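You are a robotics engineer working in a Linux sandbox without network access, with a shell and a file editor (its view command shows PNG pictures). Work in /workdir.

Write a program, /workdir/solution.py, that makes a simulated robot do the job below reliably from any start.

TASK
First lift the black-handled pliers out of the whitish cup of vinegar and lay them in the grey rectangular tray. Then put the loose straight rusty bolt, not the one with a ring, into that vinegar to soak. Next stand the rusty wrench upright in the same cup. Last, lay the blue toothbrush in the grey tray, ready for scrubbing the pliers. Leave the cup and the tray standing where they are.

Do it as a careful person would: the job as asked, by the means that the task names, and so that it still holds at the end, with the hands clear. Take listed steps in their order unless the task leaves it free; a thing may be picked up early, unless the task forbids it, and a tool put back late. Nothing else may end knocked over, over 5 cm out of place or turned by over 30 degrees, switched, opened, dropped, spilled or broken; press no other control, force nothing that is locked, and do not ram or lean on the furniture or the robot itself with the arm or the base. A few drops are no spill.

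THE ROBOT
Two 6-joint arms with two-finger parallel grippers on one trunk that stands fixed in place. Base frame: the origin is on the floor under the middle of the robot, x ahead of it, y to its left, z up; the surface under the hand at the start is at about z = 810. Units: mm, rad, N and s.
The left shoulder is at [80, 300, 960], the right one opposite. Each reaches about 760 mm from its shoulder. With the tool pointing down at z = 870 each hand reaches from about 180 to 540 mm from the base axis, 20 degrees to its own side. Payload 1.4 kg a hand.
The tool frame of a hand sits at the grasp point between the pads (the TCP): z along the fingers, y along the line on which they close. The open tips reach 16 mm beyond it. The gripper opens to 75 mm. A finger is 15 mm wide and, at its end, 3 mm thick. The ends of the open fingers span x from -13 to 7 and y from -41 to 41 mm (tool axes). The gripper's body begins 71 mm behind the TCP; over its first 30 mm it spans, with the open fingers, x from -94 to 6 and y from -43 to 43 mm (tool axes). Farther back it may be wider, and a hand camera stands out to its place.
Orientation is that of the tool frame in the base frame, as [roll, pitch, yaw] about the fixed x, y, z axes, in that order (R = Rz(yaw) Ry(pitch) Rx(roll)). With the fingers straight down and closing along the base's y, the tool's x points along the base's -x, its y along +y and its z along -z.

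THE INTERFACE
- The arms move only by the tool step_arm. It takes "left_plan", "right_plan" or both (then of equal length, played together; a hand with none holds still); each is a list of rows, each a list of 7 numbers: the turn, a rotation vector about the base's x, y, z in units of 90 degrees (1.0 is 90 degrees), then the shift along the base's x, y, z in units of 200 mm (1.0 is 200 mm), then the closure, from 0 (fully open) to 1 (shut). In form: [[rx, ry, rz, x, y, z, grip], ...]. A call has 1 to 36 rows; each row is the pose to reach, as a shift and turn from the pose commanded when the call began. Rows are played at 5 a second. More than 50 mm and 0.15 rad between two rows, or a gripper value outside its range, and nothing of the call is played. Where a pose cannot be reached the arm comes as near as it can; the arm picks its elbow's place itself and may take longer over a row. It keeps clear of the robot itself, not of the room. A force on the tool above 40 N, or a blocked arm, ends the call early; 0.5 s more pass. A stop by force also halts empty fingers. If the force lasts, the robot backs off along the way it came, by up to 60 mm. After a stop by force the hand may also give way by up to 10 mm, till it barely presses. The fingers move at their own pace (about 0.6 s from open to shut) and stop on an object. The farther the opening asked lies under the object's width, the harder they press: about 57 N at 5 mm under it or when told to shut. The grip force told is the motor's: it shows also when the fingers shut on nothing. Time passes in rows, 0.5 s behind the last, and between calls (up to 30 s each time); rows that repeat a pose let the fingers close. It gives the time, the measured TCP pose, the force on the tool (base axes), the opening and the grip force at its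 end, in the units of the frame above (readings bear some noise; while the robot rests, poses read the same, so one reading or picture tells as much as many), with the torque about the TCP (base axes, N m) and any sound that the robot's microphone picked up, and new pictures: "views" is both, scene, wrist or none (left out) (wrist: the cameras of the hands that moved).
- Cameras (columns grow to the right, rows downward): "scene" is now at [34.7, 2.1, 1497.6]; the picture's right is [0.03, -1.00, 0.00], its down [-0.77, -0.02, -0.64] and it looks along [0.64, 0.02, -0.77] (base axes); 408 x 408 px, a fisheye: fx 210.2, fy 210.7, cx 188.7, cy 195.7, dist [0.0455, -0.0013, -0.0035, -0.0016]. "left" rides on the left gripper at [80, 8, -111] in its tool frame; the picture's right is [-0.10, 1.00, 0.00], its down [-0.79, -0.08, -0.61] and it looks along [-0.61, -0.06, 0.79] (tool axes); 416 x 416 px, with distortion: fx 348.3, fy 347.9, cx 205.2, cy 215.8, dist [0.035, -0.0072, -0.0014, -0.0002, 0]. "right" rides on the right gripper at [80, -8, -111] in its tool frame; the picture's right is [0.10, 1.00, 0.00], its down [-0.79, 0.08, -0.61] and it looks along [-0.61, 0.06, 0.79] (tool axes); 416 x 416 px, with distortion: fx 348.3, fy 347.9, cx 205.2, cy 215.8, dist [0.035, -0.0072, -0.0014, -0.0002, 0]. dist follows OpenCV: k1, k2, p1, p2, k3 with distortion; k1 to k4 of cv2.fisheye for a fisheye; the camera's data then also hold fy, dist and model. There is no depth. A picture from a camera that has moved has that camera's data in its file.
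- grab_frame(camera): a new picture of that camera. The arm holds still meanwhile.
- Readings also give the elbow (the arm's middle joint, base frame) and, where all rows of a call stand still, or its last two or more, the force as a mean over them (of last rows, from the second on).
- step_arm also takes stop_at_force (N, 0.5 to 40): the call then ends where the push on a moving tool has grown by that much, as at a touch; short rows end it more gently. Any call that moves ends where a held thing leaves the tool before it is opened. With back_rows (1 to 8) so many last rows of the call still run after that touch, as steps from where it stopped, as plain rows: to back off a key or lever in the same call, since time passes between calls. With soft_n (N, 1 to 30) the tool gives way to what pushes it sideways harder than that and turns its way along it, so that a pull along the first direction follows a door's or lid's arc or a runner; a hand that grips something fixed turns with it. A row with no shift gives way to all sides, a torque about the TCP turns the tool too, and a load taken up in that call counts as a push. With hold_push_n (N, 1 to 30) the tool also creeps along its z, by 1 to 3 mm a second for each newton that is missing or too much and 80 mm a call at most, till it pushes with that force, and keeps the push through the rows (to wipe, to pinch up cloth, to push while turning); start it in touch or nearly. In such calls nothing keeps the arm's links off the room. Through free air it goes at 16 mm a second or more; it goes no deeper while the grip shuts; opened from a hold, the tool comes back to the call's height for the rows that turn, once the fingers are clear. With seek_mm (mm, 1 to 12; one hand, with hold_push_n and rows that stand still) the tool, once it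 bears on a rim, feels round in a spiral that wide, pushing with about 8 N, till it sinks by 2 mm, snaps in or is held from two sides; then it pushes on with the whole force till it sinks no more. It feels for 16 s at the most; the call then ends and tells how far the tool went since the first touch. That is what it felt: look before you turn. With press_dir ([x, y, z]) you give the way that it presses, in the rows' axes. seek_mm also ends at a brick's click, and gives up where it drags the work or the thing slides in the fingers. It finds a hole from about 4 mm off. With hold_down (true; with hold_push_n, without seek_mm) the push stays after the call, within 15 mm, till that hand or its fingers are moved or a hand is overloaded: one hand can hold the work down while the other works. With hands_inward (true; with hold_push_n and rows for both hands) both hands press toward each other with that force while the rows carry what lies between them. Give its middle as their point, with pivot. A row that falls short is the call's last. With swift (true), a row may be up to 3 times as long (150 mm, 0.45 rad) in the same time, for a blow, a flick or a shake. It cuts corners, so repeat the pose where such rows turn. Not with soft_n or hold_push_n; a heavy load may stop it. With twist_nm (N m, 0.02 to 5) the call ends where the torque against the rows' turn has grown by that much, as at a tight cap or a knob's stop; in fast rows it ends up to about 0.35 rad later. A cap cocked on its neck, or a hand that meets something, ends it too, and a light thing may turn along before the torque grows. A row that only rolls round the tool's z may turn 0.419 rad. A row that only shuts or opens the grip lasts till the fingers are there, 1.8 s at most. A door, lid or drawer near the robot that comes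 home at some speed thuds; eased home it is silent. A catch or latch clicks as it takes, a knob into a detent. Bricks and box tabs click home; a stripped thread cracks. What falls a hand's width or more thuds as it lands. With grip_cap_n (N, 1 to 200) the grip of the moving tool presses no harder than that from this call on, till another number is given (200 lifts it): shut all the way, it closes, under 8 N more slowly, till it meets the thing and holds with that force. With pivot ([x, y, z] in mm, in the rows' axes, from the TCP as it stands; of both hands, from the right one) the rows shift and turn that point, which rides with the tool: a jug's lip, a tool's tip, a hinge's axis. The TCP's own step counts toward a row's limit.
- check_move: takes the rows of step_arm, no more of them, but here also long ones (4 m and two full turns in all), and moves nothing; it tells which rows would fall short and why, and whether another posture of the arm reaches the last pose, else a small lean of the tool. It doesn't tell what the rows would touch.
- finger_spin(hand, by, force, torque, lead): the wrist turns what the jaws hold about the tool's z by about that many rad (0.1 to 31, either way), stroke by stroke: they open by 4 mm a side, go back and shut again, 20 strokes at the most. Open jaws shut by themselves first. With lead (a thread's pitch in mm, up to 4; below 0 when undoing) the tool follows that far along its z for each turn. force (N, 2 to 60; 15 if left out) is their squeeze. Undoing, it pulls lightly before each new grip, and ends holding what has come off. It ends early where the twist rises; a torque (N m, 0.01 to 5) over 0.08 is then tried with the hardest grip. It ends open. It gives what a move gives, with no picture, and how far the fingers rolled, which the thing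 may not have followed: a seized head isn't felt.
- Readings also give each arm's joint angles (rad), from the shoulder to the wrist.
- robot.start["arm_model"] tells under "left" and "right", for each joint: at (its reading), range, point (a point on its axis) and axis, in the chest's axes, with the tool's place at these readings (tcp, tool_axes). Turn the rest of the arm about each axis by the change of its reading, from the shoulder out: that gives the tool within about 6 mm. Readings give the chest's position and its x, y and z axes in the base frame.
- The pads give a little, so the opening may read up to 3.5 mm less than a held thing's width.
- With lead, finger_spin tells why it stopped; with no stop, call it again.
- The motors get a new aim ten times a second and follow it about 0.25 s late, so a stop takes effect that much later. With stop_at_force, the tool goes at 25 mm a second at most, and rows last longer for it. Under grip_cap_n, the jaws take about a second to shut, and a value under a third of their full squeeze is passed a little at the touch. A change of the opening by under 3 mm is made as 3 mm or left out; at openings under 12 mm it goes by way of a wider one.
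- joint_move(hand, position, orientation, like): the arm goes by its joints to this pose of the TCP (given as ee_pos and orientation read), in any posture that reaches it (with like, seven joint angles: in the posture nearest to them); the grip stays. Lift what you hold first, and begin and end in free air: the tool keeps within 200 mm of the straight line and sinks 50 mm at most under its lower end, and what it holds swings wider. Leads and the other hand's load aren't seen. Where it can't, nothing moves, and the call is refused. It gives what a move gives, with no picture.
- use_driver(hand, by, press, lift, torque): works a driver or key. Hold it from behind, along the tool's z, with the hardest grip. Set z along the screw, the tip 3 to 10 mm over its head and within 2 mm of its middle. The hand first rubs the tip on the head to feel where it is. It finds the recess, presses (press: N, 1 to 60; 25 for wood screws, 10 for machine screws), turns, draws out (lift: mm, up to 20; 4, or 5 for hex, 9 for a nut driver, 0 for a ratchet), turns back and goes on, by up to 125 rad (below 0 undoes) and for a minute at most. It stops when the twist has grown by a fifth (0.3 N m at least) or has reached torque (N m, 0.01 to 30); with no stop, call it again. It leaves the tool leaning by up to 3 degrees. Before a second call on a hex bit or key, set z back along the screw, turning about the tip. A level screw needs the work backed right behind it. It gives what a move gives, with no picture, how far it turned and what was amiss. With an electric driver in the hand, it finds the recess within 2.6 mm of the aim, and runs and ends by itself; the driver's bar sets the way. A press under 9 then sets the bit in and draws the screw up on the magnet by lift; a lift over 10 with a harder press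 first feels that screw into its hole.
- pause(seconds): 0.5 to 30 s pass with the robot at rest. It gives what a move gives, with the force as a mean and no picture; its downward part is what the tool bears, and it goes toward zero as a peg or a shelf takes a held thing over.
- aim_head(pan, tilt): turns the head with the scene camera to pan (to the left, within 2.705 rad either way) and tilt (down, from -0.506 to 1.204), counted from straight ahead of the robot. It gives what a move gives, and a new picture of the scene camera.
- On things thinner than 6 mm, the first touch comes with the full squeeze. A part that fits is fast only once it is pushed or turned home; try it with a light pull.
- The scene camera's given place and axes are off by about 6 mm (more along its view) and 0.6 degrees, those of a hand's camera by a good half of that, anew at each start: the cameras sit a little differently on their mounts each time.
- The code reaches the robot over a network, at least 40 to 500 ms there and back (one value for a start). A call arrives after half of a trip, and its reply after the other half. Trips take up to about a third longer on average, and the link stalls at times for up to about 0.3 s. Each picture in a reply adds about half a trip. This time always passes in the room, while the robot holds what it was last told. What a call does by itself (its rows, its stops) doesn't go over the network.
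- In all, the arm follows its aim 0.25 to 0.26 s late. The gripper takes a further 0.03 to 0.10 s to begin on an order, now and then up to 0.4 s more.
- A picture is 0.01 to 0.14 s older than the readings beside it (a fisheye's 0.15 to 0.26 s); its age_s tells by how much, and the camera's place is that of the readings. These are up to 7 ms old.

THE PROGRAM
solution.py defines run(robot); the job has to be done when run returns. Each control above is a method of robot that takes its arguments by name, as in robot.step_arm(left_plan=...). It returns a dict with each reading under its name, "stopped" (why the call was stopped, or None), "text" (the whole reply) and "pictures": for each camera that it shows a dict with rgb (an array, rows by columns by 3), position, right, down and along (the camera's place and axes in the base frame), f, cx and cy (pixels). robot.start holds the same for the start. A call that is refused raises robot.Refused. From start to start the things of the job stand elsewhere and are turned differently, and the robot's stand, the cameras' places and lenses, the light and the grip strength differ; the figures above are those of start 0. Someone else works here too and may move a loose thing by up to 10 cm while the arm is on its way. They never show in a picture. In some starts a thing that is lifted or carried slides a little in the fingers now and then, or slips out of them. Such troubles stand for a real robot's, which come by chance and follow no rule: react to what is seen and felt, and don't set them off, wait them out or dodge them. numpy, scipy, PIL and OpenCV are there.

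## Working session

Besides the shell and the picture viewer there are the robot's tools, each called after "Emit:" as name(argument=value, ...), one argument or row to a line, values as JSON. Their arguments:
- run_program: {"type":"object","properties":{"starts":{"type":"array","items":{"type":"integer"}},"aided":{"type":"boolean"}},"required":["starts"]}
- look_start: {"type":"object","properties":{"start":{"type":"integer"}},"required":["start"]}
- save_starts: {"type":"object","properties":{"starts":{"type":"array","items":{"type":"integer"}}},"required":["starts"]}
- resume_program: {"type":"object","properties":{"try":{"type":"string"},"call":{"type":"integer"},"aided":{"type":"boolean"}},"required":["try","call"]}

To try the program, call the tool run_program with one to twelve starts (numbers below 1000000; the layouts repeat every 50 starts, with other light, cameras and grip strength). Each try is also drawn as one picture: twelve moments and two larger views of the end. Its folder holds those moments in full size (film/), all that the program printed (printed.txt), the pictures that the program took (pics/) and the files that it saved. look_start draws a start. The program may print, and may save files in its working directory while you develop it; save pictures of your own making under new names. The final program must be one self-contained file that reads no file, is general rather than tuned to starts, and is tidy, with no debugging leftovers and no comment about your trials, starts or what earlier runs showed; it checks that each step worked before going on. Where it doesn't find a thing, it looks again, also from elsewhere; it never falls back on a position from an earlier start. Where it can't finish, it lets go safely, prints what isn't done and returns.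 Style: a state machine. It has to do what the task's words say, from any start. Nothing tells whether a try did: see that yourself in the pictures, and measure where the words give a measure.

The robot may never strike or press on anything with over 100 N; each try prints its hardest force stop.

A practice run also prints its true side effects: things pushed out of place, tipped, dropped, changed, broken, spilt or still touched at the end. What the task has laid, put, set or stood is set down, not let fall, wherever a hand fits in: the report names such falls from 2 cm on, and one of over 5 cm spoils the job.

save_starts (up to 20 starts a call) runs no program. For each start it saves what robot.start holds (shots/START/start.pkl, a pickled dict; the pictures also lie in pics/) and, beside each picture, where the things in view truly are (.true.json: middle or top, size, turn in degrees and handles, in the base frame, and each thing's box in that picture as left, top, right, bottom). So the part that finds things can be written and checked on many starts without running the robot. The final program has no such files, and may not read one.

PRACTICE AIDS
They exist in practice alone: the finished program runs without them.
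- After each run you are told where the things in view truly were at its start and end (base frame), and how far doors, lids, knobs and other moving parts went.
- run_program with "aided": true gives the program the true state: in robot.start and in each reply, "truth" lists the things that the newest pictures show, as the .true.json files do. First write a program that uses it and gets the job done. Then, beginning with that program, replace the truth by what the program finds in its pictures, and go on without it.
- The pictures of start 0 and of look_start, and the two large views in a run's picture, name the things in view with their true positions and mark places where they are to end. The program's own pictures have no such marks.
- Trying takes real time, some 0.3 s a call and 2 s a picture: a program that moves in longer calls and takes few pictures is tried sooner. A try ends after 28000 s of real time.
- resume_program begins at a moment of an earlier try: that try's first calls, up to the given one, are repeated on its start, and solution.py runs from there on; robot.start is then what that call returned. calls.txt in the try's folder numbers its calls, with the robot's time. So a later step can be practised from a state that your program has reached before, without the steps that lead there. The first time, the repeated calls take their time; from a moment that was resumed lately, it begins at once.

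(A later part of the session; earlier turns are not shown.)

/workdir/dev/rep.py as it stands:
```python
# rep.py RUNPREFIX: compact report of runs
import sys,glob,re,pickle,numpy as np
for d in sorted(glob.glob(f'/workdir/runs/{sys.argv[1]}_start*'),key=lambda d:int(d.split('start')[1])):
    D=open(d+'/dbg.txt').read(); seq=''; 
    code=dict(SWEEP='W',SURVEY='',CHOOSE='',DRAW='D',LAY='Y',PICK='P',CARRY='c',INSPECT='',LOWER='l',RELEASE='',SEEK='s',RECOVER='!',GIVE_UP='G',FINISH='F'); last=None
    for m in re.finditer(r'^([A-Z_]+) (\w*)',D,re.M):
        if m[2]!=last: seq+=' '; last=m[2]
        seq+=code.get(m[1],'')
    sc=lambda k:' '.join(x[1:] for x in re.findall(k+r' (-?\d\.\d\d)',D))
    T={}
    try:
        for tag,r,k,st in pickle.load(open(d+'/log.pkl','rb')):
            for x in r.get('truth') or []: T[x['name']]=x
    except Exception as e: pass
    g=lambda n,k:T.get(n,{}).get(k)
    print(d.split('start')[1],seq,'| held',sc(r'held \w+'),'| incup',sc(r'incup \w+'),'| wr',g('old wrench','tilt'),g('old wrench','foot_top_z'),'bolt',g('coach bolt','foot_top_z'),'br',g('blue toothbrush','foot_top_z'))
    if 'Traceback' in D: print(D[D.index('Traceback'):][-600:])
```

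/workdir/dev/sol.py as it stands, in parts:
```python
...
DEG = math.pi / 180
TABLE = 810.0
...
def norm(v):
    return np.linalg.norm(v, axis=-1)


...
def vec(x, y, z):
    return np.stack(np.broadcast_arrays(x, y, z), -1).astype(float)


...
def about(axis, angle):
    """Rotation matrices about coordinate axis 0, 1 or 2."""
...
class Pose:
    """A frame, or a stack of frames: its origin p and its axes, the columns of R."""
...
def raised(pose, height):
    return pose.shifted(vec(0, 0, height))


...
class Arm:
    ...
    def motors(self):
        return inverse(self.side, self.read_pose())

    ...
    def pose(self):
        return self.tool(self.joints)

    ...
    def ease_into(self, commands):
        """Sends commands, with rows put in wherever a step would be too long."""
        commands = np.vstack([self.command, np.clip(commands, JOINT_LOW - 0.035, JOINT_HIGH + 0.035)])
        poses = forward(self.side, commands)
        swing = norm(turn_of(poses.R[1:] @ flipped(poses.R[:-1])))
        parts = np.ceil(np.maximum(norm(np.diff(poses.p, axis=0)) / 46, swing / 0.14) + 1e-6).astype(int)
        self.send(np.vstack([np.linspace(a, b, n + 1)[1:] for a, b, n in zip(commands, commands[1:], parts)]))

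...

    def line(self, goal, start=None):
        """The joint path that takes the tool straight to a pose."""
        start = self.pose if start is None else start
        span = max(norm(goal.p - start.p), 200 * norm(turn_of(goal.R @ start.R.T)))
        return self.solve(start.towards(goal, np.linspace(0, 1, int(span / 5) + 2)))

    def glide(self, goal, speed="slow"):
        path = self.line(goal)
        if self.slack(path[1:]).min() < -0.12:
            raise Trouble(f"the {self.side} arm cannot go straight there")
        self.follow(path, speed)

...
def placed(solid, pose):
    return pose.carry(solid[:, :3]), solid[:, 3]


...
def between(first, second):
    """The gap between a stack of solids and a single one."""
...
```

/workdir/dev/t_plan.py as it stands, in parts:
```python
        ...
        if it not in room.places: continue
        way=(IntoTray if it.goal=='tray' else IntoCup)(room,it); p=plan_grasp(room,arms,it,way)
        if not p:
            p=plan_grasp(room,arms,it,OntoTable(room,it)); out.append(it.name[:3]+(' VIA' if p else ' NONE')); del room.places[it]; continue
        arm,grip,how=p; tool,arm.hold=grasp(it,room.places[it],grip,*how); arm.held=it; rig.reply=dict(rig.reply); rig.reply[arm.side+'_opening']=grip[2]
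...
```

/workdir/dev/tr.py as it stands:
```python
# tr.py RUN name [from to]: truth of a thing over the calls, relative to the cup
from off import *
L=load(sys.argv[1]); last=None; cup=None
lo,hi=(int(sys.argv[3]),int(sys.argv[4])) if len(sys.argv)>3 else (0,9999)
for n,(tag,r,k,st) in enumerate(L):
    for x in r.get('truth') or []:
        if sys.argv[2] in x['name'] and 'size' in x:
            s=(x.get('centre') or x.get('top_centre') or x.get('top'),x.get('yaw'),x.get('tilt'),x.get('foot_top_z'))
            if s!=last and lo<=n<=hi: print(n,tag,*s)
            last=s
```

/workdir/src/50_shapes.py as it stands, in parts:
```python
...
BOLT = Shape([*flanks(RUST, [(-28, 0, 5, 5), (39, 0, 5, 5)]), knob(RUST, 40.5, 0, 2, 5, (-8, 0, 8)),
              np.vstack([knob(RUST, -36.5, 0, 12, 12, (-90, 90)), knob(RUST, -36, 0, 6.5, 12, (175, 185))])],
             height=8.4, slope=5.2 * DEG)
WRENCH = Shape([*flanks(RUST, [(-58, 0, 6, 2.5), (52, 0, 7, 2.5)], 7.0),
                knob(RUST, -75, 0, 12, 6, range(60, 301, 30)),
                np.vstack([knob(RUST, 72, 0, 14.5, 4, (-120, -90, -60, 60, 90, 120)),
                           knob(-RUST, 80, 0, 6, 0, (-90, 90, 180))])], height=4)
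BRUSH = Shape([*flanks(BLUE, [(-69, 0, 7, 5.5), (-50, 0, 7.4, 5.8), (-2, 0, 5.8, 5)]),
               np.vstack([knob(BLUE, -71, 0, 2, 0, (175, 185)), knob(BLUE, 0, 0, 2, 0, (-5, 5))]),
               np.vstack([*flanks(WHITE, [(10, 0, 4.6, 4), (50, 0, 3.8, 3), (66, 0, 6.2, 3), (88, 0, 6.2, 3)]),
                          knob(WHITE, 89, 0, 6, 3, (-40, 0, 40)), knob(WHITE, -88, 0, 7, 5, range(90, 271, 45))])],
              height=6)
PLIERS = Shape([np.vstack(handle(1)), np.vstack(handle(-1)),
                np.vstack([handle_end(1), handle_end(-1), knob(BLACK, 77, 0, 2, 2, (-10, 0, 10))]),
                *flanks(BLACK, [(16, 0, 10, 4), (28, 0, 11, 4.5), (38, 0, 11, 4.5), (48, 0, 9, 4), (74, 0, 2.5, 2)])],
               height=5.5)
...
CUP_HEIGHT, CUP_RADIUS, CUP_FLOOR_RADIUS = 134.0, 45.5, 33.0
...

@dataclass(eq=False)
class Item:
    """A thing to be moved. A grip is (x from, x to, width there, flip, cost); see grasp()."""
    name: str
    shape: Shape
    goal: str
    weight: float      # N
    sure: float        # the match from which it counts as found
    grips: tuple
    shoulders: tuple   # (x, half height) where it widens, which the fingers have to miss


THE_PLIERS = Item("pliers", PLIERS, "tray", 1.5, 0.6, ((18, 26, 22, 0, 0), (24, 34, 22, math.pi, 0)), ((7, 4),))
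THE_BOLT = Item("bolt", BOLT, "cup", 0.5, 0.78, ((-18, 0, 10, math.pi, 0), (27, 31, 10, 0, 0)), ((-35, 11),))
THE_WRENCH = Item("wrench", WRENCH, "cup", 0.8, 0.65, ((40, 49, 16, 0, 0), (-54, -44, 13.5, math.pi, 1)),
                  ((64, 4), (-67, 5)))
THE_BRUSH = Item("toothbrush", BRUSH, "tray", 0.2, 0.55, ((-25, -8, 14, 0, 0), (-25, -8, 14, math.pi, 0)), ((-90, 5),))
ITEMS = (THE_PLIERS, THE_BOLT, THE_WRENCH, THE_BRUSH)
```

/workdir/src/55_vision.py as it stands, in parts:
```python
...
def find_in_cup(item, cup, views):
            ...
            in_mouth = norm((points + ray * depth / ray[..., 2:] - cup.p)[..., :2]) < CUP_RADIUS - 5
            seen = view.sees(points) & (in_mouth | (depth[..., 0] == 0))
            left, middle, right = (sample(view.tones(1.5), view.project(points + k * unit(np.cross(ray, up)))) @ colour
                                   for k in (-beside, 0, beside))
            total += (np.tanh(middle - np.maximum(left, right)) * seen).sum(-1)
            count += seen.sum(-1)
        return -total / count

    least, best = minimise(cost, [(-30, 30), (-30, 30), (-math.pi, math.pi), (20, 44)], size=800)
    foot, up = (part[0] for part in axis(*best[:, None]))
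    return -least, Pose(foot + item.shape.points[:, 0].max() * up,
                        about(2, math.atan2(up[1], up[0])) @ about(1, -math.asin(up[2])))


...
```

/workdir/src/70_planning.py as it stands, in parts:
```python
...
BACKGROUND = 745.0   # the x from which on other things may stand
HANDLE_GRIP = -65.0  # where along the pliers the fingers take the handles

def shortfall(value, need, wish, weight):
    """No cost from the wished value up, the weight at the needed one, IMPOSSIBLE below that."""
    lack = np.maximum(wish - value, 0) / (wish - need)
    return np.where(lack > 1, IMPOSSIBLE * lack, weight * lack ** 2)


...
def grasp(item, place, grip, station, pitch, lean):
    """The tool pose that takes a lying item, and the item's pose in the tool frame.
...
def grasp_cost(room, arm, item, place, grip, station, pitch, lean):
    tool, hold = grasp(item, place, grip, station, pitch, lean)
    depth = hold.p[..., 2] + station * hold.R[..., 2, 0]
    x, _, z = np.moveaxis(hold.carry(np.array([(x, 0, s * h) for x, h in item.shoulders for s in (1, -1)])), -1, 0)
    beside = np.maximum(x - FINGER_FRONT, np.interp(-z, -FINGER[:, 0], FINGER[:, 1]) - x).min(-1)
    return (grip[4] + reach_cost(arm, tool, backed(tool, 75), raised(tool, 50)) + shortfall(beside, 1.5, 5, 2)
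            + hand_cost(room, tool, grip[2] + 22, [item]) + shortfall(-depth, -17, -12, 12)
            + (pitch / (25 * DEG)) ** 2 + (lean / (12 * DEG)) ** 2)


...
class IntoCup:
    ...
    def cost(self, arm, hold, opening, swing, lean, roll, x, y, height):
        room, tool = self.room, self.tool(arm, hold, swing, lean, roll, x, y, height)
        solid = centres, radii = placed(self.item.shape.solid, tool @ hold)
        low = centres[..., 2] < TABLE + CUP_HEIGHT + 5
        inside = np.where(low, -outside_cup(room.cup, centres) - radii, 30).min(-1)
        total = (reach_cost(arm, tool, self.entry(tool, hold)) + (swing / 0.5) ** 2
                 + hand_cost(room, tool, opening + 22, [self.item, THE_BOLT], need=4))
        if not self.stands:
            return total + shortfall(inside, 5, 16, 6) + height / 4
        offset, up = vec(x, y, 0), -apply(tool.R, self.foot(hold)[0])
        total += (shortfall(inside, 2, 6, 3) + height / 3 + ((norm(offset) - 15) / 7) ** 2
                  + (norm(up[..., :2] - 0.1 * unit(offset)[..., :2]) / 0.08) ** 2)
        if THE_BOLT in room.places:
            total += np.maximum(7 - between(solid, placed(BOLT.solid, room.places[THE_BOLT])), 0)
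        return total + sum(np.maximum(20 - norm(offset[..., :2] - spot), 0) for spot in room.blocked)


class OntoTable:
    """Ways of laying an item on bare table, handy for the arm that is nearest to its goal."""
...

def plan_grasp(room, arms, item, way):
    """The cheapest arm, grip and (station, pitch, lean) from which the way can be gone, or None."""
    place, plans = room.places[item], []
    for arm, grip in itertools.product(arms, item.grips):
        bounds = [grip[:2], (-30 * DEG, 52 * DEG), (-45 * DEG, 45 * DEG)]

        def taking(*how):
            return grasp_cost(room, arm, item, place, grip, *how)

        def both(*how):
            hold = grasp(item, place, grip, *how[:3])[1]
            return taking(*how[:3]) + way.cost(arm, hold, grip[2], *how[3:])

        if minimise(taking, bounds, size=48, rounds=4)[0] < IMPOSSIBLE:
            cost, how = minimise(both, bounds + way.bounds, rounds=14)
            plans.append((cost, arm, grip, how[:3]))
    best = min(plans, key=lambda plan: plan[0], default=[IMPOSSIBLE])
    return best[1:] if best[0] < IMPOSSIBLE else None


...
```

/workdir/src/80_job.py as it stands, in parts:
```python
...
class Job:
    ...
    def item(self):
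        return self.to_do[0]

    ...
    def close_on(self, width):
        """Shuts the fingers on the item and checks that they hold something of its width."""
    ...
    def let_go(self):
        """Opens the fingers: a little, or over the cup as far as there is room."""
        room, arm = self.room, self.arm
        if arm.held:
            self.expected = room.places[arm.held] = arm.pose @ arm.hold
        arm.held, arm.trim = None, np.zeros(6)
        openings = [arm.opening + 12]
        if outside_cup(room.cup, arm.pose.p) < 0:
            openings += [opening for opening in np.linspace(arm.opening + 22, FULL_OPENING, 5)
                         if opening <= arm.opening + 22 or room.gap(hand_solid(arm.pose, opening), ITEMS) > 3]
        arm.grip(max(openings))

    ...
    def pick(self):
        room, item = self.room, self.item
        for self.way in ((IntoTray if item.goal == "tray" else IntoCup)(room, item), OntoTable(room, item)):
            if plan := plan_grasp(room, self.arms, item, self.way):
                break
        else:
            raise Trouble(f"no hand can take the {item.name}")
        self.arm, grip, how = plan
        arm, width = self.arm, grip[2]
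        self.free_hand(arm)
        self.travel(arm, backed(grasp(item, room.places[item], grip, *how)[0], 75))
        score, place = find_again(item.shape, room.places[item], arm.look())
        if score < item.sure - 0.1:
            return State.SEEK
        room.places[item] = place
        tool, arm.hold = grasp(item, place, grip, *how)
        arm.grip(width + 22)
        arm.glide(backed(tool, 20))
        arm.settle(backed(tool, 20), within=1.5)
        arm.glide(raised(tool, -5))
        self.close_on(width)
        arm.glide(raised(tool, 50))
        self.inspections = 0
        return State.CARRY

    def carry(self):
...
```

```bash
cd /workdir && python - <<'E'
import re
def sub(f,a,b,n=1):
    s=open(f).read(); assert s.count(a)>=1,(f,a); open(f,'w').write(s.replace(a,b) if n==0 else s.replace(a,b,n))
f='src/50_shapes.py'
s=open(f).read(); i=s.index('@dataclass(eq=False)')
s=s[:i]+'''@dataclass(eq=False)
class Item:
    """A thing to be moved."""
    name: str
    shape: Shape
    goal: str
    weight: float      # N
    sure: float        # the match from which it counts as found
    lean: float        # how far the fingers may lean without one of them riding over it
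    grips: tuple       # (x from, x to, width there, flip, cost); see grasp()
    shoulders: tuple   # (x, half height) where it widens, which the fingers have to miss


THE_PLIERS = Item("pliers", PLIERS, "tray", weight=1.5, sure=0.6, lean=12 * DEG,
                  grips=((18, 26, 22, 0, 0), (24, 34, 22, math.pi, 0)), shoulders=((7, 4),))
THE_BOLT = Item("bolt", BOLT, "cup", weight=0.5, sure=0.78, lean=20 * DEG,
                grips=((15, 24, 10, 0, 0), (-15, 5, 10, math.pi, 0)), shoulders=((-35, 11),))
THE_WRENCH = Item("wrench", WRENCH, "cup", weight=0.8, sure=0.65, lean=5 * DEG,
                  grips=((40, 49, 16, 0, 0), (-54, -44, 13.5, math.pi, 1)), shoulders=((64, 4), (-67, 5)))
THE_BRUSH = Item("toothbrush", BRUSH, "tray", weight=0.2, sure=0.55, lean=20 * DEG,
                 grips=((-25, -8, 14, 0, 0), (-25, -8, 14, math.pi, 0)), shoulders=((-90, 5),))
ITEMS = (THE_PLIERS, THE_BOLT, THE_WRENCH, THE_BRUSH)


'''
open(f,'w').write(s)
f='src/70_planning.py'
sub(f,'''        if not self.stands:
            return total + shortfall(inside, 5, 16, 6) + height / 4
''','''        if not self.stands:    # the bolt goes in head first, as its head could catch on the rim
            head = (tool @ hold).carry(BOLT_HEAD[None])[..., 0, 2]
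            return total + shortfall(inside, 5, 14, 6) + shortfall(TABLE + CUP_HEIGHT - head, 20, 30, 2) + height / 4
''')
sub(f,'''        total += (shortfall(inside, 2, 6, 3) + height / 3 + ((norm(offset) - 15) / 7) ** 2
''','''        total += (shortfall(inside, 2, 8, 8) + height / 3 + ((norm(offset) - 13) / 7) ** 2
''')
sub(f,'''total += np.maximum(7 - between(solid, placed(BOLT.solid, room.places[THE_BOLT])), 0)''','''total += np.maximum(5 - between(solid, placed(BOLT.solid, room.places[THE_BOLT])), 0) / 2''')
sub(f,'def plan_grasp(room, arms, item, way):','def plan_grasp(room, arms, item, way, lean):')
sub(f,'(-45 * DEG, 45 * DEG)]','(-lean, lean)]')
sub(f,"HANDLE_GRIP = -65.0","BOLT_HEAD = vec(-36, 0, 0)\nHANDLE_GRIP = -65.0")
sub(f,"(lean / (12 * DEG)) ** 2)","(1.5 * lean / item.lean) ** 2)")
f='src/80_job.py'
sub(f,'''        for self.way in ((IntoTray if item.goal == "tray" else IntoCup)(room, item), OntoTable(room, item)):
            if plan := plan_grasp(room, self.arms, item, self.way):
''','''        ways = (IntoTray if item.goal == "tray" else IntoCup)(room, item), OntoTable(room, item)
        for lean, self.way in itertools.product((item.lean, 45 * DEG), ways):
            if plan := plan_grasp(room, self.arms, item, self.way, lean):
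''')
sub(f,'''        arm.glide(raised(tool, -5))
        self.close_on(width)''','''        arm.glide(raised(tool, -7))
        self.close_on(width)''')
sub(f,'''        arm.held, arm.trim = None, np.zeros(6)
        openings''','''        arm.held = None
        arm.relax()
        openings''')
f='src/30_arm.py'
sub(f,'''    def line(self, goal, start=None):
        """The joint path that takes the tool straight to a pose."""
        start = self.pose if start is None else start
''','''    def relax(self):
        """Commands the arm to where it is, so that it neither presses nor springs when it lets go."""
        self.trim = np.zeros(6)
        self.ease_into(self.motors[None])

    def line(self, goal):
        """The joint path that takes the tool straight to a pose."""
        start = self.pose
''')
f='src/55_vision.py'
sub(f,'(-math.pi, math.pi), (20, 44)], size=800)','(-math.pi, math.pi), (0, 44)], size=1000)')
sub(f,'''    return -least, Pose(foot + item.shape.points[:, 0].max() * up,
                        about(2, math.atan2(up[1], up[0])) @ about(1, -math.asin(up[2])))''','''    return -least, Pose(foot - item.shape.points[:, 0].min() * up,
                        about(2, math.atan2(up[1], up[0])) @ about(1, -math.asin(up[2])))''')
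sub('dev/t_plan.py','p=plan_grasp(room,arms,it,way)','p=plan_grasp(room,arms,it,way,it.lean)')
sub('dev/t_plan.py','OntoTable(room,it));','OntoTable(room,it),it.lean);')
E
grep -n "plan_grasp\|\.line(" dev/*.py src/*.py | grep -v "^dev/sol.py" | cut -c1-170; cat dev/build.sh; dev/build.sh; cd dev; (OMP_NUM_THREADS=1 python t_plan.py 0 > /tmp/p0.txt 2>&1 & OMP_NUM_THREADS=1 python t_plan.py 1 > /tmp/p1.txt 2>&1; wait); cat /tmp/p0.txt /tmp/p1.txt | sort -n | cut -d'|' -f1,3- | sed 's/ H [^|]*//'
```

```text
dev/harness.py:61:_w('plan_grasp',lambda r,room,arms,item,way:dbg('   grasp',type(way).__name__,r and (r[0].side,item.grips.index(r[1]),r[2]/[1,DEG,DEG])))
dev/rect.py:7:        if abs(g)<half[0]: cv2.line(im,((g+half[0])*s,0),((g+half[0])*s,im.shape[0]),(0,200,0) if g%50==0 else (200,200,0),1); cv2.putText(im,str(g),((g+hal
dev/rect.py:8:        if abs(g)<half[1]: cv2.line(im,(0,(g+half[1])*s),(im.shape[1],(g+half[1])*s),(0,200,0) if g==0 else (200,200,0),1)
dev/t_plan.py:29:        way=(IntoTray if it.goal=='tray' else IntoCup)(room,it); p=plan_grasp(room,arms,it,way,it.lean)
dev/t_plan.py:31:            p=plan_grasp(room,arms,it,OntoTable(room,it),it.lean); out.append(it.name[:3]+(' VIA' if p else ' NONE')); del room.places[it]; continue
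dev/xlib.py:98:            s.line(k,pr+(pc-pm)*(n>0),Rr,tag=tag,step=step,**kw)
dev/xlib.py:103:            s.line(k,pc+pr-pm,Rr@Rm.T@Rc,tag=tag+'+')
src/30_arm.py:156:        path = self.line(goal)
src/70_planning.py:257:def plan_grasp(room, arms, item, way, lean):
src/80_job.py:264:        arm.follow(np.vstack([arm.line(arc[0]), arm.solve(arc)]), "slow")
src/80_job.py:274:            if plan := plan_grasp(room, self.arms, item, self.way, lean):
#!/bin/bash
# build.sh [extra files...]: src parts + extras + harness
cd /workdir
if [ "$1" = final ]; then cat src/*.py > solution.py; exit; fi
cat src/*.py > dev/sol.py
cat src/*.py "$@" dev/harness.py > solution.py
python3 -m py_compile solution.py
0| pli r0 p1 l-5 z2 | bol r0 p5 l-8 z75 | wre l0 p-11 l0 z3 | too r1 p-29 l0 z5 6s
1| pli r1 p7 l-1 z2 | bol VIA | wre VIA | too r1 p15 l0 z4 7s
2| pli r0 p25 l0 z2 | bol r0 p-15 l4 z68 | wre l1 p1 l0 z16 | too r0 p27 l0 z2 7s
3| pli r0 p-4 l0 z2 | bol l0 p-28 l-5 z47 | wre l0 p10 l4 z12 | too r0 p10 l7 z4 7s
4| pli r1 p20 l0 z2 | bol l0 p-15 l-7 z58 | wre l1 p-12 l0 z7 | too r0 p22 l-3 z5 6s
5| pli r1 p-7 l0 z2 | bol VIA | wre l1 p11 l4 z17 | too r1 p6 l-4 z2 7s
6| pli r0 p0 l-4 z2 | bol l0 p-8 l14 z64 | wre l1 p-11 l0 z6 | too r0 p33 l0 z2 7s
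7| pli r0 p22 l0 z2 | bol l0 p-28 l-1 z49 | wre l1 p5 l0 z17 | too r0 p17 l-2 z6 6s
8| pli r0 p1 l-1 z2 | bol r0 p-1 l7 z74 | wre VIA | too r0 p4 l0 z7 6s
9| pli l1 p31 l0 z3 | bol VIA | wre l1 p0 l0 z15 | too l0 p48 l12 z2 6s
10| pli r0 p2 l-2 z2 | bol l0 p-12 l13 z65 | wre l0 p-11 l0 z4 | too r0 p2 l0 z19 7s
11| pli r0 p6 l0 z2 | bol VIA | wre l1 p0 l0 z13 | too r0 p1 l0 z4 9s
12| pli r0 p-2 l0 z2 | bol r0 p-8 l6 z75 | wre l1 p-1 l0 z13 | too r1 p-3 l4 z4 7s
13| pli r1 p13 l0 z2 | bol l0 p12 l20 z82 | wre r0 p-10 l0 z3 | too r0 p20 l-1 z3 7s
14| pli l1 p25 l0 z3 | bol r0 p-4 l-6 z76 | wre l1 p-13 l0 z5 | too r0 p9 l-5 z8 7s
15| pli r1 p27 l0 z2 | bol r0 p-22 l7 z77 | wre l1 p-17 l0 z4 | too r1 p19 l20 z14 6s
16| pli r1 p2 l1 z2 | bol l0 p-29 l-2 z46 | wre l1 p-1 l0 z13 | too r1 p0 l0 z2 6s
17| pli r0 p0 l1 z3 | bol l0 p-25 l-3 z64 | wre l0 p5 l0 z11 | too r1 p27 l0 z16 7s
18| pli r0 p-1 l-1 z2 | bol l0 p27 l-7 z88 | wre l1 p8 l0 z17 | too r0 p-7 l-4 z2 6s
19| pli r0 p1 l-1 z2 | bol r0 p-12 l11 z61 | wre l0 p-6 l0 z5 | too r1 p-1 l0 z2 8s
20| pli r1 p11 l0 z2 | bol r0 p-28 l-3 z51 | wre r1 p-12 l-4 z5 | too r0 p20 l-2 z2 8s
21| pli r0 p4 l0 z2 | bol VIA | wre l0 p5 l0 z12 | too r0 p1 l2 z2 9s
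22| pli r1 p3 l0 z2 | bol r0 p-24 l0 z53 | wre r0 p-14 l0 z3 | too r0 p9 l7 z2 8s
23| pli r1 p12 l0 z3 | bol r0 p-26 l19 z59 | wre l1 p-2 l0 z11 | too r1 p22 l-2 z2 8s
24| pli r0 p-2 l0 z2 | bol l0 p0 l6 z71 | wre l1 p0 l1 z15 | too r1 p30 l-2 z12 8s
25| pli r0 p14 l0 z2 | bol r0 p-10 l5 z62 | wre l0 p-14 l0 z1 | too r1 p21 l1 z5 8s
26| pli r1 p3 l0 z2 | bol l0 p-3 l-18 z68 | wre l1 p-5 l1 z10 | too r1 p1 l-6 z2 7s
27| pli r0 p4 l1 z2 | bol l0 p-22 l16 z52 | wre l0 p-28 l3 z-1 | too r0 p6 l-1 z2 9s
28| pli r0 p0 l0 z2 | bol r0 p-12 l0 z74 | wre l1 p-11 l0 z10 | too r1 p-8 l11 z11 7s
29| pli r1 p-8 l-1 z2 | bol l0 p-13 l-15 z59 | wre l1 p-12 l0 z5 | too r1 p-9 l2 z2 8s
30| pli r0 p-2 l0 z2 | bol l0 p-27 l-1 z56 | wre l0 p-1 l-2 z12 | too r0 p17 l1 z2 8s
31| pli l1 p20 l0 z3 | bol r0 p0 l-11 z72 | wre l0 p-15 l0 z1 | too r0 p30 l0 z3 9s
32| pli r1 p16 l0 z2 | bol l0 p-26 l1 z48 | wre l1 p13 l3 z17 | too r1 p27 l0 z5 8s
33| pli r0 p37 l0 z2 | bol r0 p-23 l5 z75 | wre l1 p-8 l0 z9 | too r0 p36 l0 z2 8s
34| pli r1 p6 l-1 z2 | bol l0 p-27 l4 z47 | wre l1 p-1 l0 z14 | too r0 p23 l0 z3 8s
```

```bash
cd /workdir && sed -i "s/lambda r,room,arms,item,way:dbg('   grasp'/lambda r,room,arms,item,way,lean:dbg('   grasp'/" dev/harness.py && dev/build.sh && cat dev/harness.py | cut -c1-200
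```

```text
# ---- dev harness
import pickle as _pk, time as _time, traceback as _tb
class _Spy:
    def __init__(s,r): s._r=r; s.start=r.start; s.Refused=r.Refused; s.log=[('start',r.start,{},None)]; s.truth={}; s.tag=''; s._t(r.start); s.fits=[]; s.pics=0
    def _t(s,res):
        for x in res.get('truth') or []: s.truth[x['name']]=x
    def __getattr__(s,n):
        f=getattr(s._r,n)
        def g(**k):
            res=f(**k); s.log.append((s.tag or n,res,k,_state())); s._t(res)
            if res.get('stopped'): dbg('   STOP',len(s.log)-1,res['stopped'])
            return res
        return g
_JOB=[]
def _P(p): return None if p is None else (np.array(p.p),np.array(p.R))
def _state():
    if not _JOB: return None
    j=_JOB[0]
    st={s:dict(trail=a.trail.copy(),offset=a.offset,mount=_P(a.mount),base=_P(a.base),command=a.command,held=a.held and a.held.name,hold=_P(a.hold)) for s,a in j.rig.arms.items()}
    st['room']=dict(cup=_P(j.room.cup),tray=_P(j.room.tray),places={i.name:_P(p) for i,p in j.room.places.items()},others=[_P(c) for c in j.room.other_cups],target=_P(j.target))
    return st
_dbgf=None
def dbg(*a):
    global _dbgf
    if _dbgf is None: _dbgf=open('dbg.txt','w')
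    _dbgf.write(' '.join(str(x) for x in a)+'\n'); _dbgf.flush()
np.set_printoptions(precision=1,suppress=True,linewidth=170)
def _wrap_state(name):
    f=getattr(Job,name)
    def g(self):
        _JOB[:]=[self]; SPY.tag=name; t=_time.process_time(); n=len(SPY.log)
        dbg(name.upper(),self.to_do[0].name if self.to_do else '','call',n,'pic',SPY.pics,'t=%.0f'%self.rig.reply['clock'])
        try: return f(self)
        except Trouble as e: dbg('   TROUBLE',e); raise
        except Exception: dbg(_tb.format_exc()); raise
        finally:
            if _time.process_time()-t>8: dbg('   cpu %.0f'%(_time.process_time()-t))
    setattr(Job,name,g)
for _s in State: _wrap_state(_s.name.lower())
_look=Arm.look
def _look2(self):
    v=_look(self); v.n=len(SPY.log)-1; SPY.pics+=1; return v
Arm.look=_look2
_NAMES={id(globals()[k]):k for k in ('BOLT','WRENCH','BRUSH','PLIERS','HANDLES','CUP','TRAY')}
def _note(kind,shape,score,pose,views,extra=''):
    SPY.fits.append((kind,_NAMES[id(shape)],score,_P(pose),[v.n for v in views]))
    dbg('   #%d'%(len(SPY.fits)-1),kind,_NAMES[id(shape)],'%.2f'%score,pose.p,'yaw %.0f'%(pose.yaw/DEG),extra)
def _w(name,after):
    f=globals().get(name)
    if f is None: return
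    def g(*a,**k):
        r=f(*a,**k); after(r,*a,**k); return r
    globals()[name]=g
_w('find_lying',lambda r,shape,views,*a:r and _note('lying',shape,*r[0],clearest(views,shape,r[0][1]),'next %s'%[round(float(x[0]),2) for x in r[1:3]]))
_w('find_again',lambda r,shape,place,view,*a,**k:_note('again',shape,*r,[view],'moved %s %.1f'%(r[1].p-place.p,wrap(r[1].yaw-place.yaw)/DEG)))
_w('find_handles',lambda r,cup,views:_note('handles',HANDLES,*r,views[:3]))
_w('find_held',lambda r,shape,tool,hold,view:_note('held',shape,r[0],tool@r[1],[view],'slid %s pitch %.0f chg %.0f'%(r[1].p-hold.p,turn_of(r[1].R@hold.R.T)[1]/DEG,change(shape,hold,r[1]))))
_w('find_in_cup',lambda r,item,cup,views,*a:_note('incup',item.shape,*r,views[:3],'tilt %.0f'%(np.arccos(abs(r[1].R[2,0]))/DEG)))
_w('calibrate_arms',lambda r,rig,views:dbg('   mismatch %.2f'%r))
_w('plan_grasp',lambda r,room,arms,item,way,lean:dbg('   grasp',type(way).__name__,r and (r[0].side,item.grips.index(r[1]),r[2]/[1,DEG,DEG])))
_settle=Arm.settle
def _settle2(self,goal,*a,**k):
    e=self.pose.p-goal.p; n=len(SPY.log); _settle(self,goal,*a,**k); dbg('   settle',e,'->',self.pose.p-goal.p,len(SPY.log)-n)
Arm.settle=_settle2
_grip=Arm.grip
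def _grip2(self,opening,*a,**k):
    _grip(self,opening,*a,**k)
    if opening==0: dbg('   closed to',self.opening)
Arm.grip=_grip2
_run=run
def run(robot):
    global SPY
    SPY=_Spy(robot)
    try: _run(SPY)
    finally: _pk.dump(SPY.log,open('log.pkl','wb')); _pk.dump(SPY.fits,open('fits.pkl','wb'))
```

Emit:
run_program(
  starts=[3,4,17,6,7,10],
  aided=true,
)

```text
start 3: the program ran to its end; ended at 481 s after 194 calls; force stops 0; side effects: none; picture: runs/016_start3/film.png
truly, at the start (base frame, mm): long-nose pliers middle [591.0, 117.0, 889.0], turned -155.0 degrees; soaking tray middle [601.0, -127.0, 832.0], turned 85.0 degrees; coach bolt middle [313.0, -120.0, 822.0], turned 38.0 degrees; fish print cup middle [580.0, 123.0, 877.0], turned -90.0 degrees; old wrench middle [522.0, 286.0, 814.0], turned -22.0 degrees; blue toothbrush middle [408.0, -252.0, 818.0], turned 3.0 degrees; pliers handle middle [582.0, 141.0, 893.0], turned to -0.0 degrees (shut 0.0, open 42.0); eye bolt middle [620.0, 413.0, 814.0], turned -60.0 degrees; green toothbrush middle [590.0, -500.0, 818.0], turned -70.0 degrees; dry leaf scrap middle [727.0, 275.0, 811.0], turned -90.0 degrees; hinge middle [633.0, 539.0, 813.0], turned -15.0 degrees; rinse cup middle [810.0, -187.0, 877.0], turned -60.0 degrees; plain cup middle [800.0, 463.0, 877.0], turned -90.0 degrees
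truly, at the end (base frame, mm): long-nose pliers middle [633.0, -145.0, 819.0], turned -93.0 degrees; soaking tray middle [598.0, -127.0, 832.0], turned 84.0 degrees; fish print cup middle [580.0, 123.0, 877.0], turned -90.0 degrees; old wrench middle [598.0, 117.0, 894.0], turned -74.0 degrees; blue toothbrush middle [584.0, -129.0, 822.0], turned 99.0 degrees; green toothbrush middle [590.0, -500.0, 818.0], turned -70.0 degrees; hinge middle [633.0, 539.0, 813.0], turned -15.0 degrees
truly, parts that move: pliers handle turns from 0 (shut) to 42 (open) degrees: -0 at the start, -0 to -0 on the way, -0 at the end; dial turns from 0 (shut) to 355 (open) degrees: 0 at the start, 0 to 0 on the way, 0 at the end
Done: the pliers into the tray.
Done: the bolt into the cup.
Done: the wrench into the cup.
Trouble in PICK: the fingers closed to 0 mm on the toothbrush.
Done: the toothbrush into the tray.

start 4: the program ran to its end; ended at 449 s after 194 calls; force stops 0; side effects: none; picture: runs/016_start4/film.png
truly, at the start (base frame, mm): long-nose pliers middle [627.0, 154.0, 889.0], turned -155.0 degrees; soaking tray middle [645.0, -172.0, 832.0], turned 78.0 degrees; coach bolt middle [414.0, 90.0, 822.0], turned 41.0 degrees; fish print cup middle [616.0, 160.0, 877.0], turned -90.0 degrees; old wrench middle [405.0, 301.0, 814.0], turned -83.0 degrees; blue toothbrush middle [426.0, -134.0, 818.0], turned 114.0 degrees; pliers handle middle [618.0, 178.0, 893.0], turned to -0.0 degrees (shut 0.0, open 42.0); green toothbrush middle [590.0, -500.0, 818.0], turned -70.0 degrees
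truly, at the end (base frame, mm): long-nose pliers middle [673.0, -197.0, 819.0], turned -102.0 degrees; soaking tray middle [645.0, -172.0, 832.0], turned 78.0 degrees; fish print cup middle [619.0, 159.0, 877.0], turned -90.0 degrees; old wrench middle [629.0, 151.0, 892.0], turned -58.0 degrees; blue toothbrush middle [632.0, -177.0, 822.0], turned 84.0 degrees; green toothbrush middle [590.0, -500.0, 818.0], turned -70.0 degrees
truly, parts that move: pliers handle turns from 0 (shut) to 42 (open) degrees: -0 at the start, -0 to -0 on the way, -0 at the end
Done: the pliers into the tray.
Trouble in PICK: the left arm stopped in row 1 (left hand): the arm was blocked; the commanded pose is now the measured one.
Done: the bolt into the cup.
Done: the wrench into the cup.
Done: the toothbrush into the tray.

start 17: the program ran to its end; ended at 491 s after 173 calls; force stops 0; side effects: none; picture: runs/016_start17/film.png
truly, at the start (base frame, mm): soaking tray middle [725.0, -160.0, 832.0], turned 90.0 degrees; coach bolt middle [567.0, -5.0, 822.0], turned 93.0 degrees; fish print cup middle [723.0, 160.0, 877.0], turned -90.0 degrees; old wrench middle [464.0, 182.0, 814.0], turned -40.0 degrees; soak cup top [723.0, 160.0, 814.0], turned -90.0 degrees; blue toothbrush middle [549.0, -284.0, 818.0], turned -137.0 degrees
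truly, at the end (base frame, mm): long-nose pliers middle [753.0, -185.0, 819.0], turned -96.0 degrees; soaking tray middle [725.0, -160.0, 832.0], turned 90.0 degrees; fish print cup middle [724.0, 160.0, 877.0], turned -90.0 degrees; old wrench middle [736.0, 160.0, 892.0], turned -22.0 degrees; blue toothbrush middle [699.0, -162.0, 821.0], turned 87.0 degrees; green toothbrush middle [640.0, -500.0, 818.0], turned -70.0 degrees
truly, parts that move: pliers handle turns from 0 (shut) to 42 (open) degrees: -0 at the start, -0 to -0 on the way, 0 at the end
Done: the pliers into the tray.
Done: the bolt into the cup.
Done: the wrench into the cup.
Done: the toothbrush into the tray.

start 6: the program ran to its end; ended at 434 s after 163 calls; force stops 0; side effects: none; picture: runs/016_start6/film.png
truly, at the start (base frame, mm): long-nose pliers middle [591.0, 123.0, 889.0], turned -155.0 degrees; soaking tray middle [651.0, -56.0, 832.0], turned -83.0 degrees; coach bolt middle [436.0, 35.0, 822.0], turned -92.0 degrees; fish print cup middle [580.0, 129.0, 877.0], turned -90.0 degrees; old wrench middle [478.0, 245.0, 814.0], turned -75.0 degrees; blue toothbrush middle [520.0, -328.0, 818.0], turned 47.0 degrees; pliers handle middle [582.0, 147.0, 893.0], turned to -0.0 degrees (shut 0.0, open 42.0); hinge middle [633.0, 545.0, 813.0], turned -15.0 degrees; green toothbrush middle [590.0, -600.0, 818.0], turned -70.0 degrees; rinse cup middle [810.0, -181.0, 877.0], turned -60.0 degrees; plain cup middle [800.0, 469.0, 877.0], turned -90.0 degrees
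truly, at the end (base frame, mm): long-nose pliers middle [683.0, -72.0, 819.0], turned -84.0 degrees; soaking tray middle [651.0, -56.0, 832.0], turned -83.0 degrees; fish print cup middle [581.0, 129.0, 877.0], turned -90.0 degrees; old wrench middle [546.0, 130.0, 899.0], turned -28.0 degrees; blue toothbrush middle [637.0, -64.0, 822.0], turned 107.0 degrees; green toothbrush middle [590.0, -600.0, 818.0], turned -70.0 degrees; eye bolt middle [620.0, 419.0, 814.0], turned -60.0 degrees; hinge middle [633.0, 545.0, 813.0], turned -15.0 degrees
truly, parts that move: pliers handle turns from 0 (shut) to 42 (open) degrees: -0 at the start, -0 to -0 on the way, -0 at the end
Done: the pliers into the tray.
Done: the bolt into the cup.
Done: the wrench into the cup.
Done: the toothbrush into the tray.

start 7: the program ran to its end; ended at 500 s after 215 calls; force stops 0; side effects: none; picture: runs/016_start7/film.png
truly, at the start (base frame, mm): long-nose pliers middle [591.0, 112.0, 889.0], turned -155.0 degrees; soaking tray middle [628.0, -118.0, 832.0], turned -87.0 degrees; coach bolt middle [388.0, -85.0, 822.0], turned 62.0 degrees; fish print cup middle [580.0, 118.0, 877.0], turned -90.0 degrees; old wrench middle [422.0, 107.0, 814.0], turned 129.0 degrees; blue toothbrush middle [439.0, -339.0, 818.0], turned 58.0 degrees; pliers handle middle [582.0, 136.0, 893.0], turned to -0.0 degrees (shut 0.0, open 42.0); green toothbrush middle [590.0, -500.0, 818.0], turned -70.0 degrees; hinge middle [633.0, 534.0, 813.0], turned -15.0 degrees; rinse cup middle [810.0, -192.0, 877.0], turned -60.0 degrees; plain cup middle [800.0, 458.0, 877.0], turned -90.0 degrees
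truly, at the end (base frame, mm): long-nose pliers middle [660.0, -134.0, 819.0], turned -65.0 degrees; soaking tray middle [628.0, -118.0, 832.0], turned -87.0 degrees; fish print cup middle [581.0, 118.0, 877.0], turned -90.0 degrees; old wrench middle [584.0, 103.0, 892.0], turned 125.0 degrees; blue toothbrush middle [640.0, -126.0, 829.0], turned -80.0 degrees; green toothbrush middle [590.0, -500.0, 818.0], turned -70.0 degrees; eye bolt middle [620.0, 408.0, 814.0], turned -60.0 degrees; hinge middle [633.0, 534.0, 813.0], turned -15.0 degrees
truly, parts that move: pliers handle turns from 0 (shut) to 42 (open) degrees: -0 at the start, -0 to -0 on the way, 0 at the end
Done: the pliers into the tray.
Done: the bolt into the cup.
Trouble in PICK: the left arm stopped in row 7 (left hand): the held thing left the tool; the commanded pose is now the measured one.
Trouble in CARRY: the left arm stopped in row 3 (left hand): the held thing left the tool; the commanded pose is now the measured one.
Trouble in PICK: the left arm stopped in row 7 (left hand): the held thing left the tool; the commanded pose is now the measured one.
Done: the wrench into the cup.
Done: the toothbrush into the tray.

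start 10: the program ran to its end; ended at 446 s after 169 calls; force stops 0; side effects: none; picture: runs/016_start10/film.png
truly, at the start (base frame, mm): long-nose pliers middle [691.0, 55.0, 889.0], turned -155.0 degrees; soaking tray middle [689.0, -231.0, 832.0], turned -77.0 degrees; coach bolt middle [439.0, -103.0, 822.0], turned -139.0 degrees; fish print cup middle [680.0, 61.0, 877.0], turned -90.0 degrees; old wrench middle [546.0, 254.0, 814.0], turned -129.0 degrees; blue toothbrush middle [403.0, -342.0, 818.0], turned 94.0 degrees
truly, at the end (base frame, mm): long-nose pliers middle [714.0, -196.0, 819.0], turned -72.0 degrees; soaking tray middle [689.0, -231.0, 832.0], turned -77.0 degrees; fish print cup middle [681.0, 61.0, 877.0], turned -90.0 degrees; old wrench middle [689.0, 55.0, 893.0], turned -58.0 degrees; blue toothbrush middle [678.0, -234.0, 822.0], turned -65.0 degrees
truly, parts that move: pliers handle turns from 0 (shut) to 42 (open) degrees: -0 at the start, -0 to -0 on the way, 0 at the end
Trouble in INSPECT: the tray cannot be seen.
Done: the pliers into the tray.
Done: the bolt into the cup.
Done: the wrench into the cup.
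Done: the toothbrush into the tray.
```

```bash
cd /workdir/dev && OMP_NUM_THREADS=1 python rep.py 016; grep -B8 -A3 TROUBLE ../runs/016_start3/dbg.txt ../runs/016_start4/dbg.txt -h | cut -c1-150; grep -B4 -A8 TROUBLE ../runs/016_start10/dbg.txt | cut -c1-150;  grep -B6 -A1 TROUBLE ../runs/016_start7/dbg.txt | cut -c1-130; OMP_NUM_THREADS=1 python tr.py 016_start7 wrench | head -20
```

```text
3  WDYsPcls Pccls Pccls P!sPcccls F | held .84 .85 .84 .65 .76 .52 .52 .58 | incup .65 .73 | wr 85 [808.0, 981.0] bolt [808.0, 898.0] br [813.0, 832.0]
4  WDYsPccls P!sPccls Pcls Pcls F | held .79 .78 .81 .80 .59 .60 | incup .63 .77 | wr 62 [812.0, 971.0] bolt [808.0, 896.0] br [813.0, 832.0]
6  WDYsPccls Pcls Pccls Pcccls F | held .64 .67 .83 .57 .61 .56 .63 .60 | incup .65 .71 | wr 99 [812.0, 986.0] bolt [807.0, 893.0] br [814.0, 831.0]
7  WDYsPcls Pccls P!sPc!sP!sPcccls Pccls F | held .73 .82 .80 .61 .65 .63 .54 .54 | incup .68 .77 | wr 65 [811.0, 974.0] bolt [809.0, 897.0] br [811.0, 848.0]
10  WDYsPc!cls Pcls Pccls Pccls F | held .68 .68 .86 .61 .75 .62 .65 | incup .66 .78 | wr 90 [807.0, 979.0] bolt [807.0, 898.0] br [813.0, 832.0]
17  WDYsPccls Pccls Pccls Pcccccls F | held .59 .54 .82 .85 .59 .73 .49 .71 .48 .72 .73 | incup .68 .76 | wr 62 [812.0, 971.0] bolt [809.0, 894.0] br [812.0, 831.0]
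   #26 incup WRENCH 0.73 [591.2 120.2 884. ] yaw -59 tilt 25
CHOOSE wrench call 150 pic 32 t=382
CHOOSE toothbrush call 150 pic 32 t=382
PICK toothbrush call 150 pic 32 t=382
   grasp IntoTray ('right', 0, array([-22.3,  15.5,   2.6]))
   #27 again BRUSH 0.74 [ 416.6 -250.2  816. ] yaw 3 moved [4.8 1.  0. ] 0.0
   settle [-1.6  0.3 -1.5] -> [ 0.2  0.6 -0.8] 1
   closed to 0.0
   TROUBLE the fingers closed to 0 mm on the toothbrush
RECOVER toothbrush call 157 pic 33 t=397
SEEK toothbrush call 159 pic 33 t=400
   #28 lying BRUSH 0.78 [ 439.8 -343.2  816. ] yaw -1 next [0.77, 0.28]
--
   #16 again TRAY 0.93 [ 641.6 -168.2  810. ] yaw 78 moved [ 1.8 -1.   0. ] -0.6
CHOOSE pliers call 87 pic 23 t=210
CHOOSE bolt call 87 pic 23 t=210
PICK bolt call 87 pic 23 t=210
   grasp IntoCup ('left', 0, array([ 23.9, -19.7, -10.8]))
   #17 again BOLT 0.91 [409.2  91.9 818.4] yaw 41 moved [-0.3 -2.6  0. ] 0.1
   settle [ 0.   0.8 -0.5] -> [ 0.   0.8 -0.5] 0
   STOP 93 stopped in row 1 (left hand): the arm was blocked; the commanded pose is now the measured one
   TROUBLE the left arm stopped in row 1 (left hand): the arm was blocked; the commanded pose is now the measured one
RECOVER bolt call 94 pic 24 t=228
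SEEK bolt call 96 pic 24 t=231
   #18 lying BOLT 0.94 [414.2  87.5 818.4] yaw 39 next [0.41, 0.37]
INSPECT pliers call 68 pic 20 t=172
   #11 held PLIERS 0.68 [ 703.7 -205.1  908.6] yaw -76 slid [0.8 0.5 2.6] pitch -1 chg 5
   #12 again TRAY 0.23 [ 697.8 -221.7  810. ] yaw 93 moved [9.1 5.7 0. ] -9.7
   #13 lying TRAY 0.47 [ 686.1 -228.7  810. ] yaw 103 next [0.37, 0.26]
   TROUBLE the tray cannot be seen
RECOVER pliers call 70 pic 21 t=178
CARRY pliers call 70 pic 21 t=178
   settle [ 0.1 -0.9 -3.6] -> [-1.9 -1.   0.9] 2
INSPECT pliers call 74 pic 21 t=188
   #14 held PLIERS 0.68 [ 695.8 -201.1  910.8] yaw -73 slid [-3.   0.8  0.5] pitch -2 chg 5
   #15 again TRAY 0.63 [ 688.9 -229.4  810. ] yaw 103 moved [ 0.2 -2.   0. ] -0.3
LOWER pliers call 76 pic 22 t=196
   settle [0.4 0.5 7. ] -> [ 0.3  0.7 -0.3] 1
PICK wrench call 108 pic 27 t=281
   grasp IntoCup ('left', 1, array([-54. ,   4. ,  -0.9]))
   #21 again WRENCH 0.86 [420.6 105.8 814. ] yaw 128 moved [ 0.8 -0.2  0. ] -0.5
   settle [-0.9  0.2  1.5] -> [-0.  -0.7  0.1] 3
   closed to 12.9
   STOP 118 stopped in row 7 (left hand): the held thing left the tool; the commanded pose is now the measured one
   TROUBLE the left arm stopped in row 7 (left hand): the held thing left the tool; the commanded pose is now the measured one
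RECOVER wrench call 119 pic 28 t=305
--
   grasp IntoCup ('left', 1, array([-54. ,   4.1,  -0.4]))
   #23 again WRENCH 0.87 [423.1 100.4 814. ] yaw 128 moved [-0.9  1.6  0. ] -0.7
   settle [-0.3 -0.4  0.4] -> [-0.3 -0.4  0.4] 0
   closed to 12.9
CARRY wrench call 132 pic 30 t=329
   STOP 132 stopped in row 3 (left hand): the held thing left the tool; the commanded pose is now the measured one
   TROUBLE the left arm stopped in row 3 (left hand): the held thing left the tool; the commanded pose is now the measured one
RECOVER wrench call 133 pic 30 t=332
--
PICK wrench call 139 pic 31 t=343
   grasp IntoCup ('left', 1, array([-53.8,   6. ,   0.1]))
   #25 again WRENCH 0.87 [428.7  91.3 814. ] yaw 128 moved [-1.3  0.7  0. ] -0.7
   settle [0.3 0.7 2.6] -> [-0.1 -0.7 -1.1] 4
   closed to 12.9
   STOP 149 stopped in row 7 (left hand): the held thing left the tool; the commanded pose is now the measured one
   TROUBLE the left arm stopped in row 7 (left hand): the held thing left the tool; the commanded pose is now the measured one
RECOVER wrench call 150 pic 32 t=360
0 start [422.0, 107.0, 814.0] 129.0 1 [808.0, 819.0]
117 pick [418.0, 104.0, 814.0] 128.0 1 [808.0, 820.0]
118 pick [425.0, 102.0, 814.0] 129.0 1 [808.0, 819.0]
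130 pick [422.0, 100.0, 814.0] 127.0 1 [808.0, 819.0]
131 pick [425.0, 102.0, 857.0] 128.0 2 [850.0, 865.0]
132 carry [430.0, 93.0, 814.0] 129.0 1 [808.0, 819.0]
149 pick [432.0, 87.0, 814.0] 129.0 1 [808.0, 819.0]
161 pick [431.0, 86.0, 814.0] 128.0 1 [808.0, 819.0]
162 pick [433.0, 86.0, 855.0] 128.0 6 [840.0, 869.0]
163 carry [586.0, 95.0, 1047.0] -2.0 98 [959.0, 1134.0]
164 inspect [586.0, 96.0, 1046.0] -1.0 98 [958.0, 1133.0]
166 carry [563.0, 123.0, 1052.0] -29.0 96 [965.0, 1139.0]
168 carry [565.0, 129.0, 1054.0] -32.0 95 [967.0, 1141.0]
170 lower [564.0, 130.0, 1005.0] -34.0 94 [918.0, 1092.0]
171 lower [565.0, 130.0, 954.0] -34.0 94 [867.0, 1041.0]
172 lower [565.0, 130.0, 910.0] -32.0 94 [823.0, 997.0]
173 lower [564.0, 131.0, 905.0] -34.0 94 [818.0, 992.0]
175 release [550.0, 122.0, 898.0] 42.0 92 [809.0, 986.0]
176 release [584.0, 103.0, 892.0] 125.0 65 [811.0, 974.0]
```

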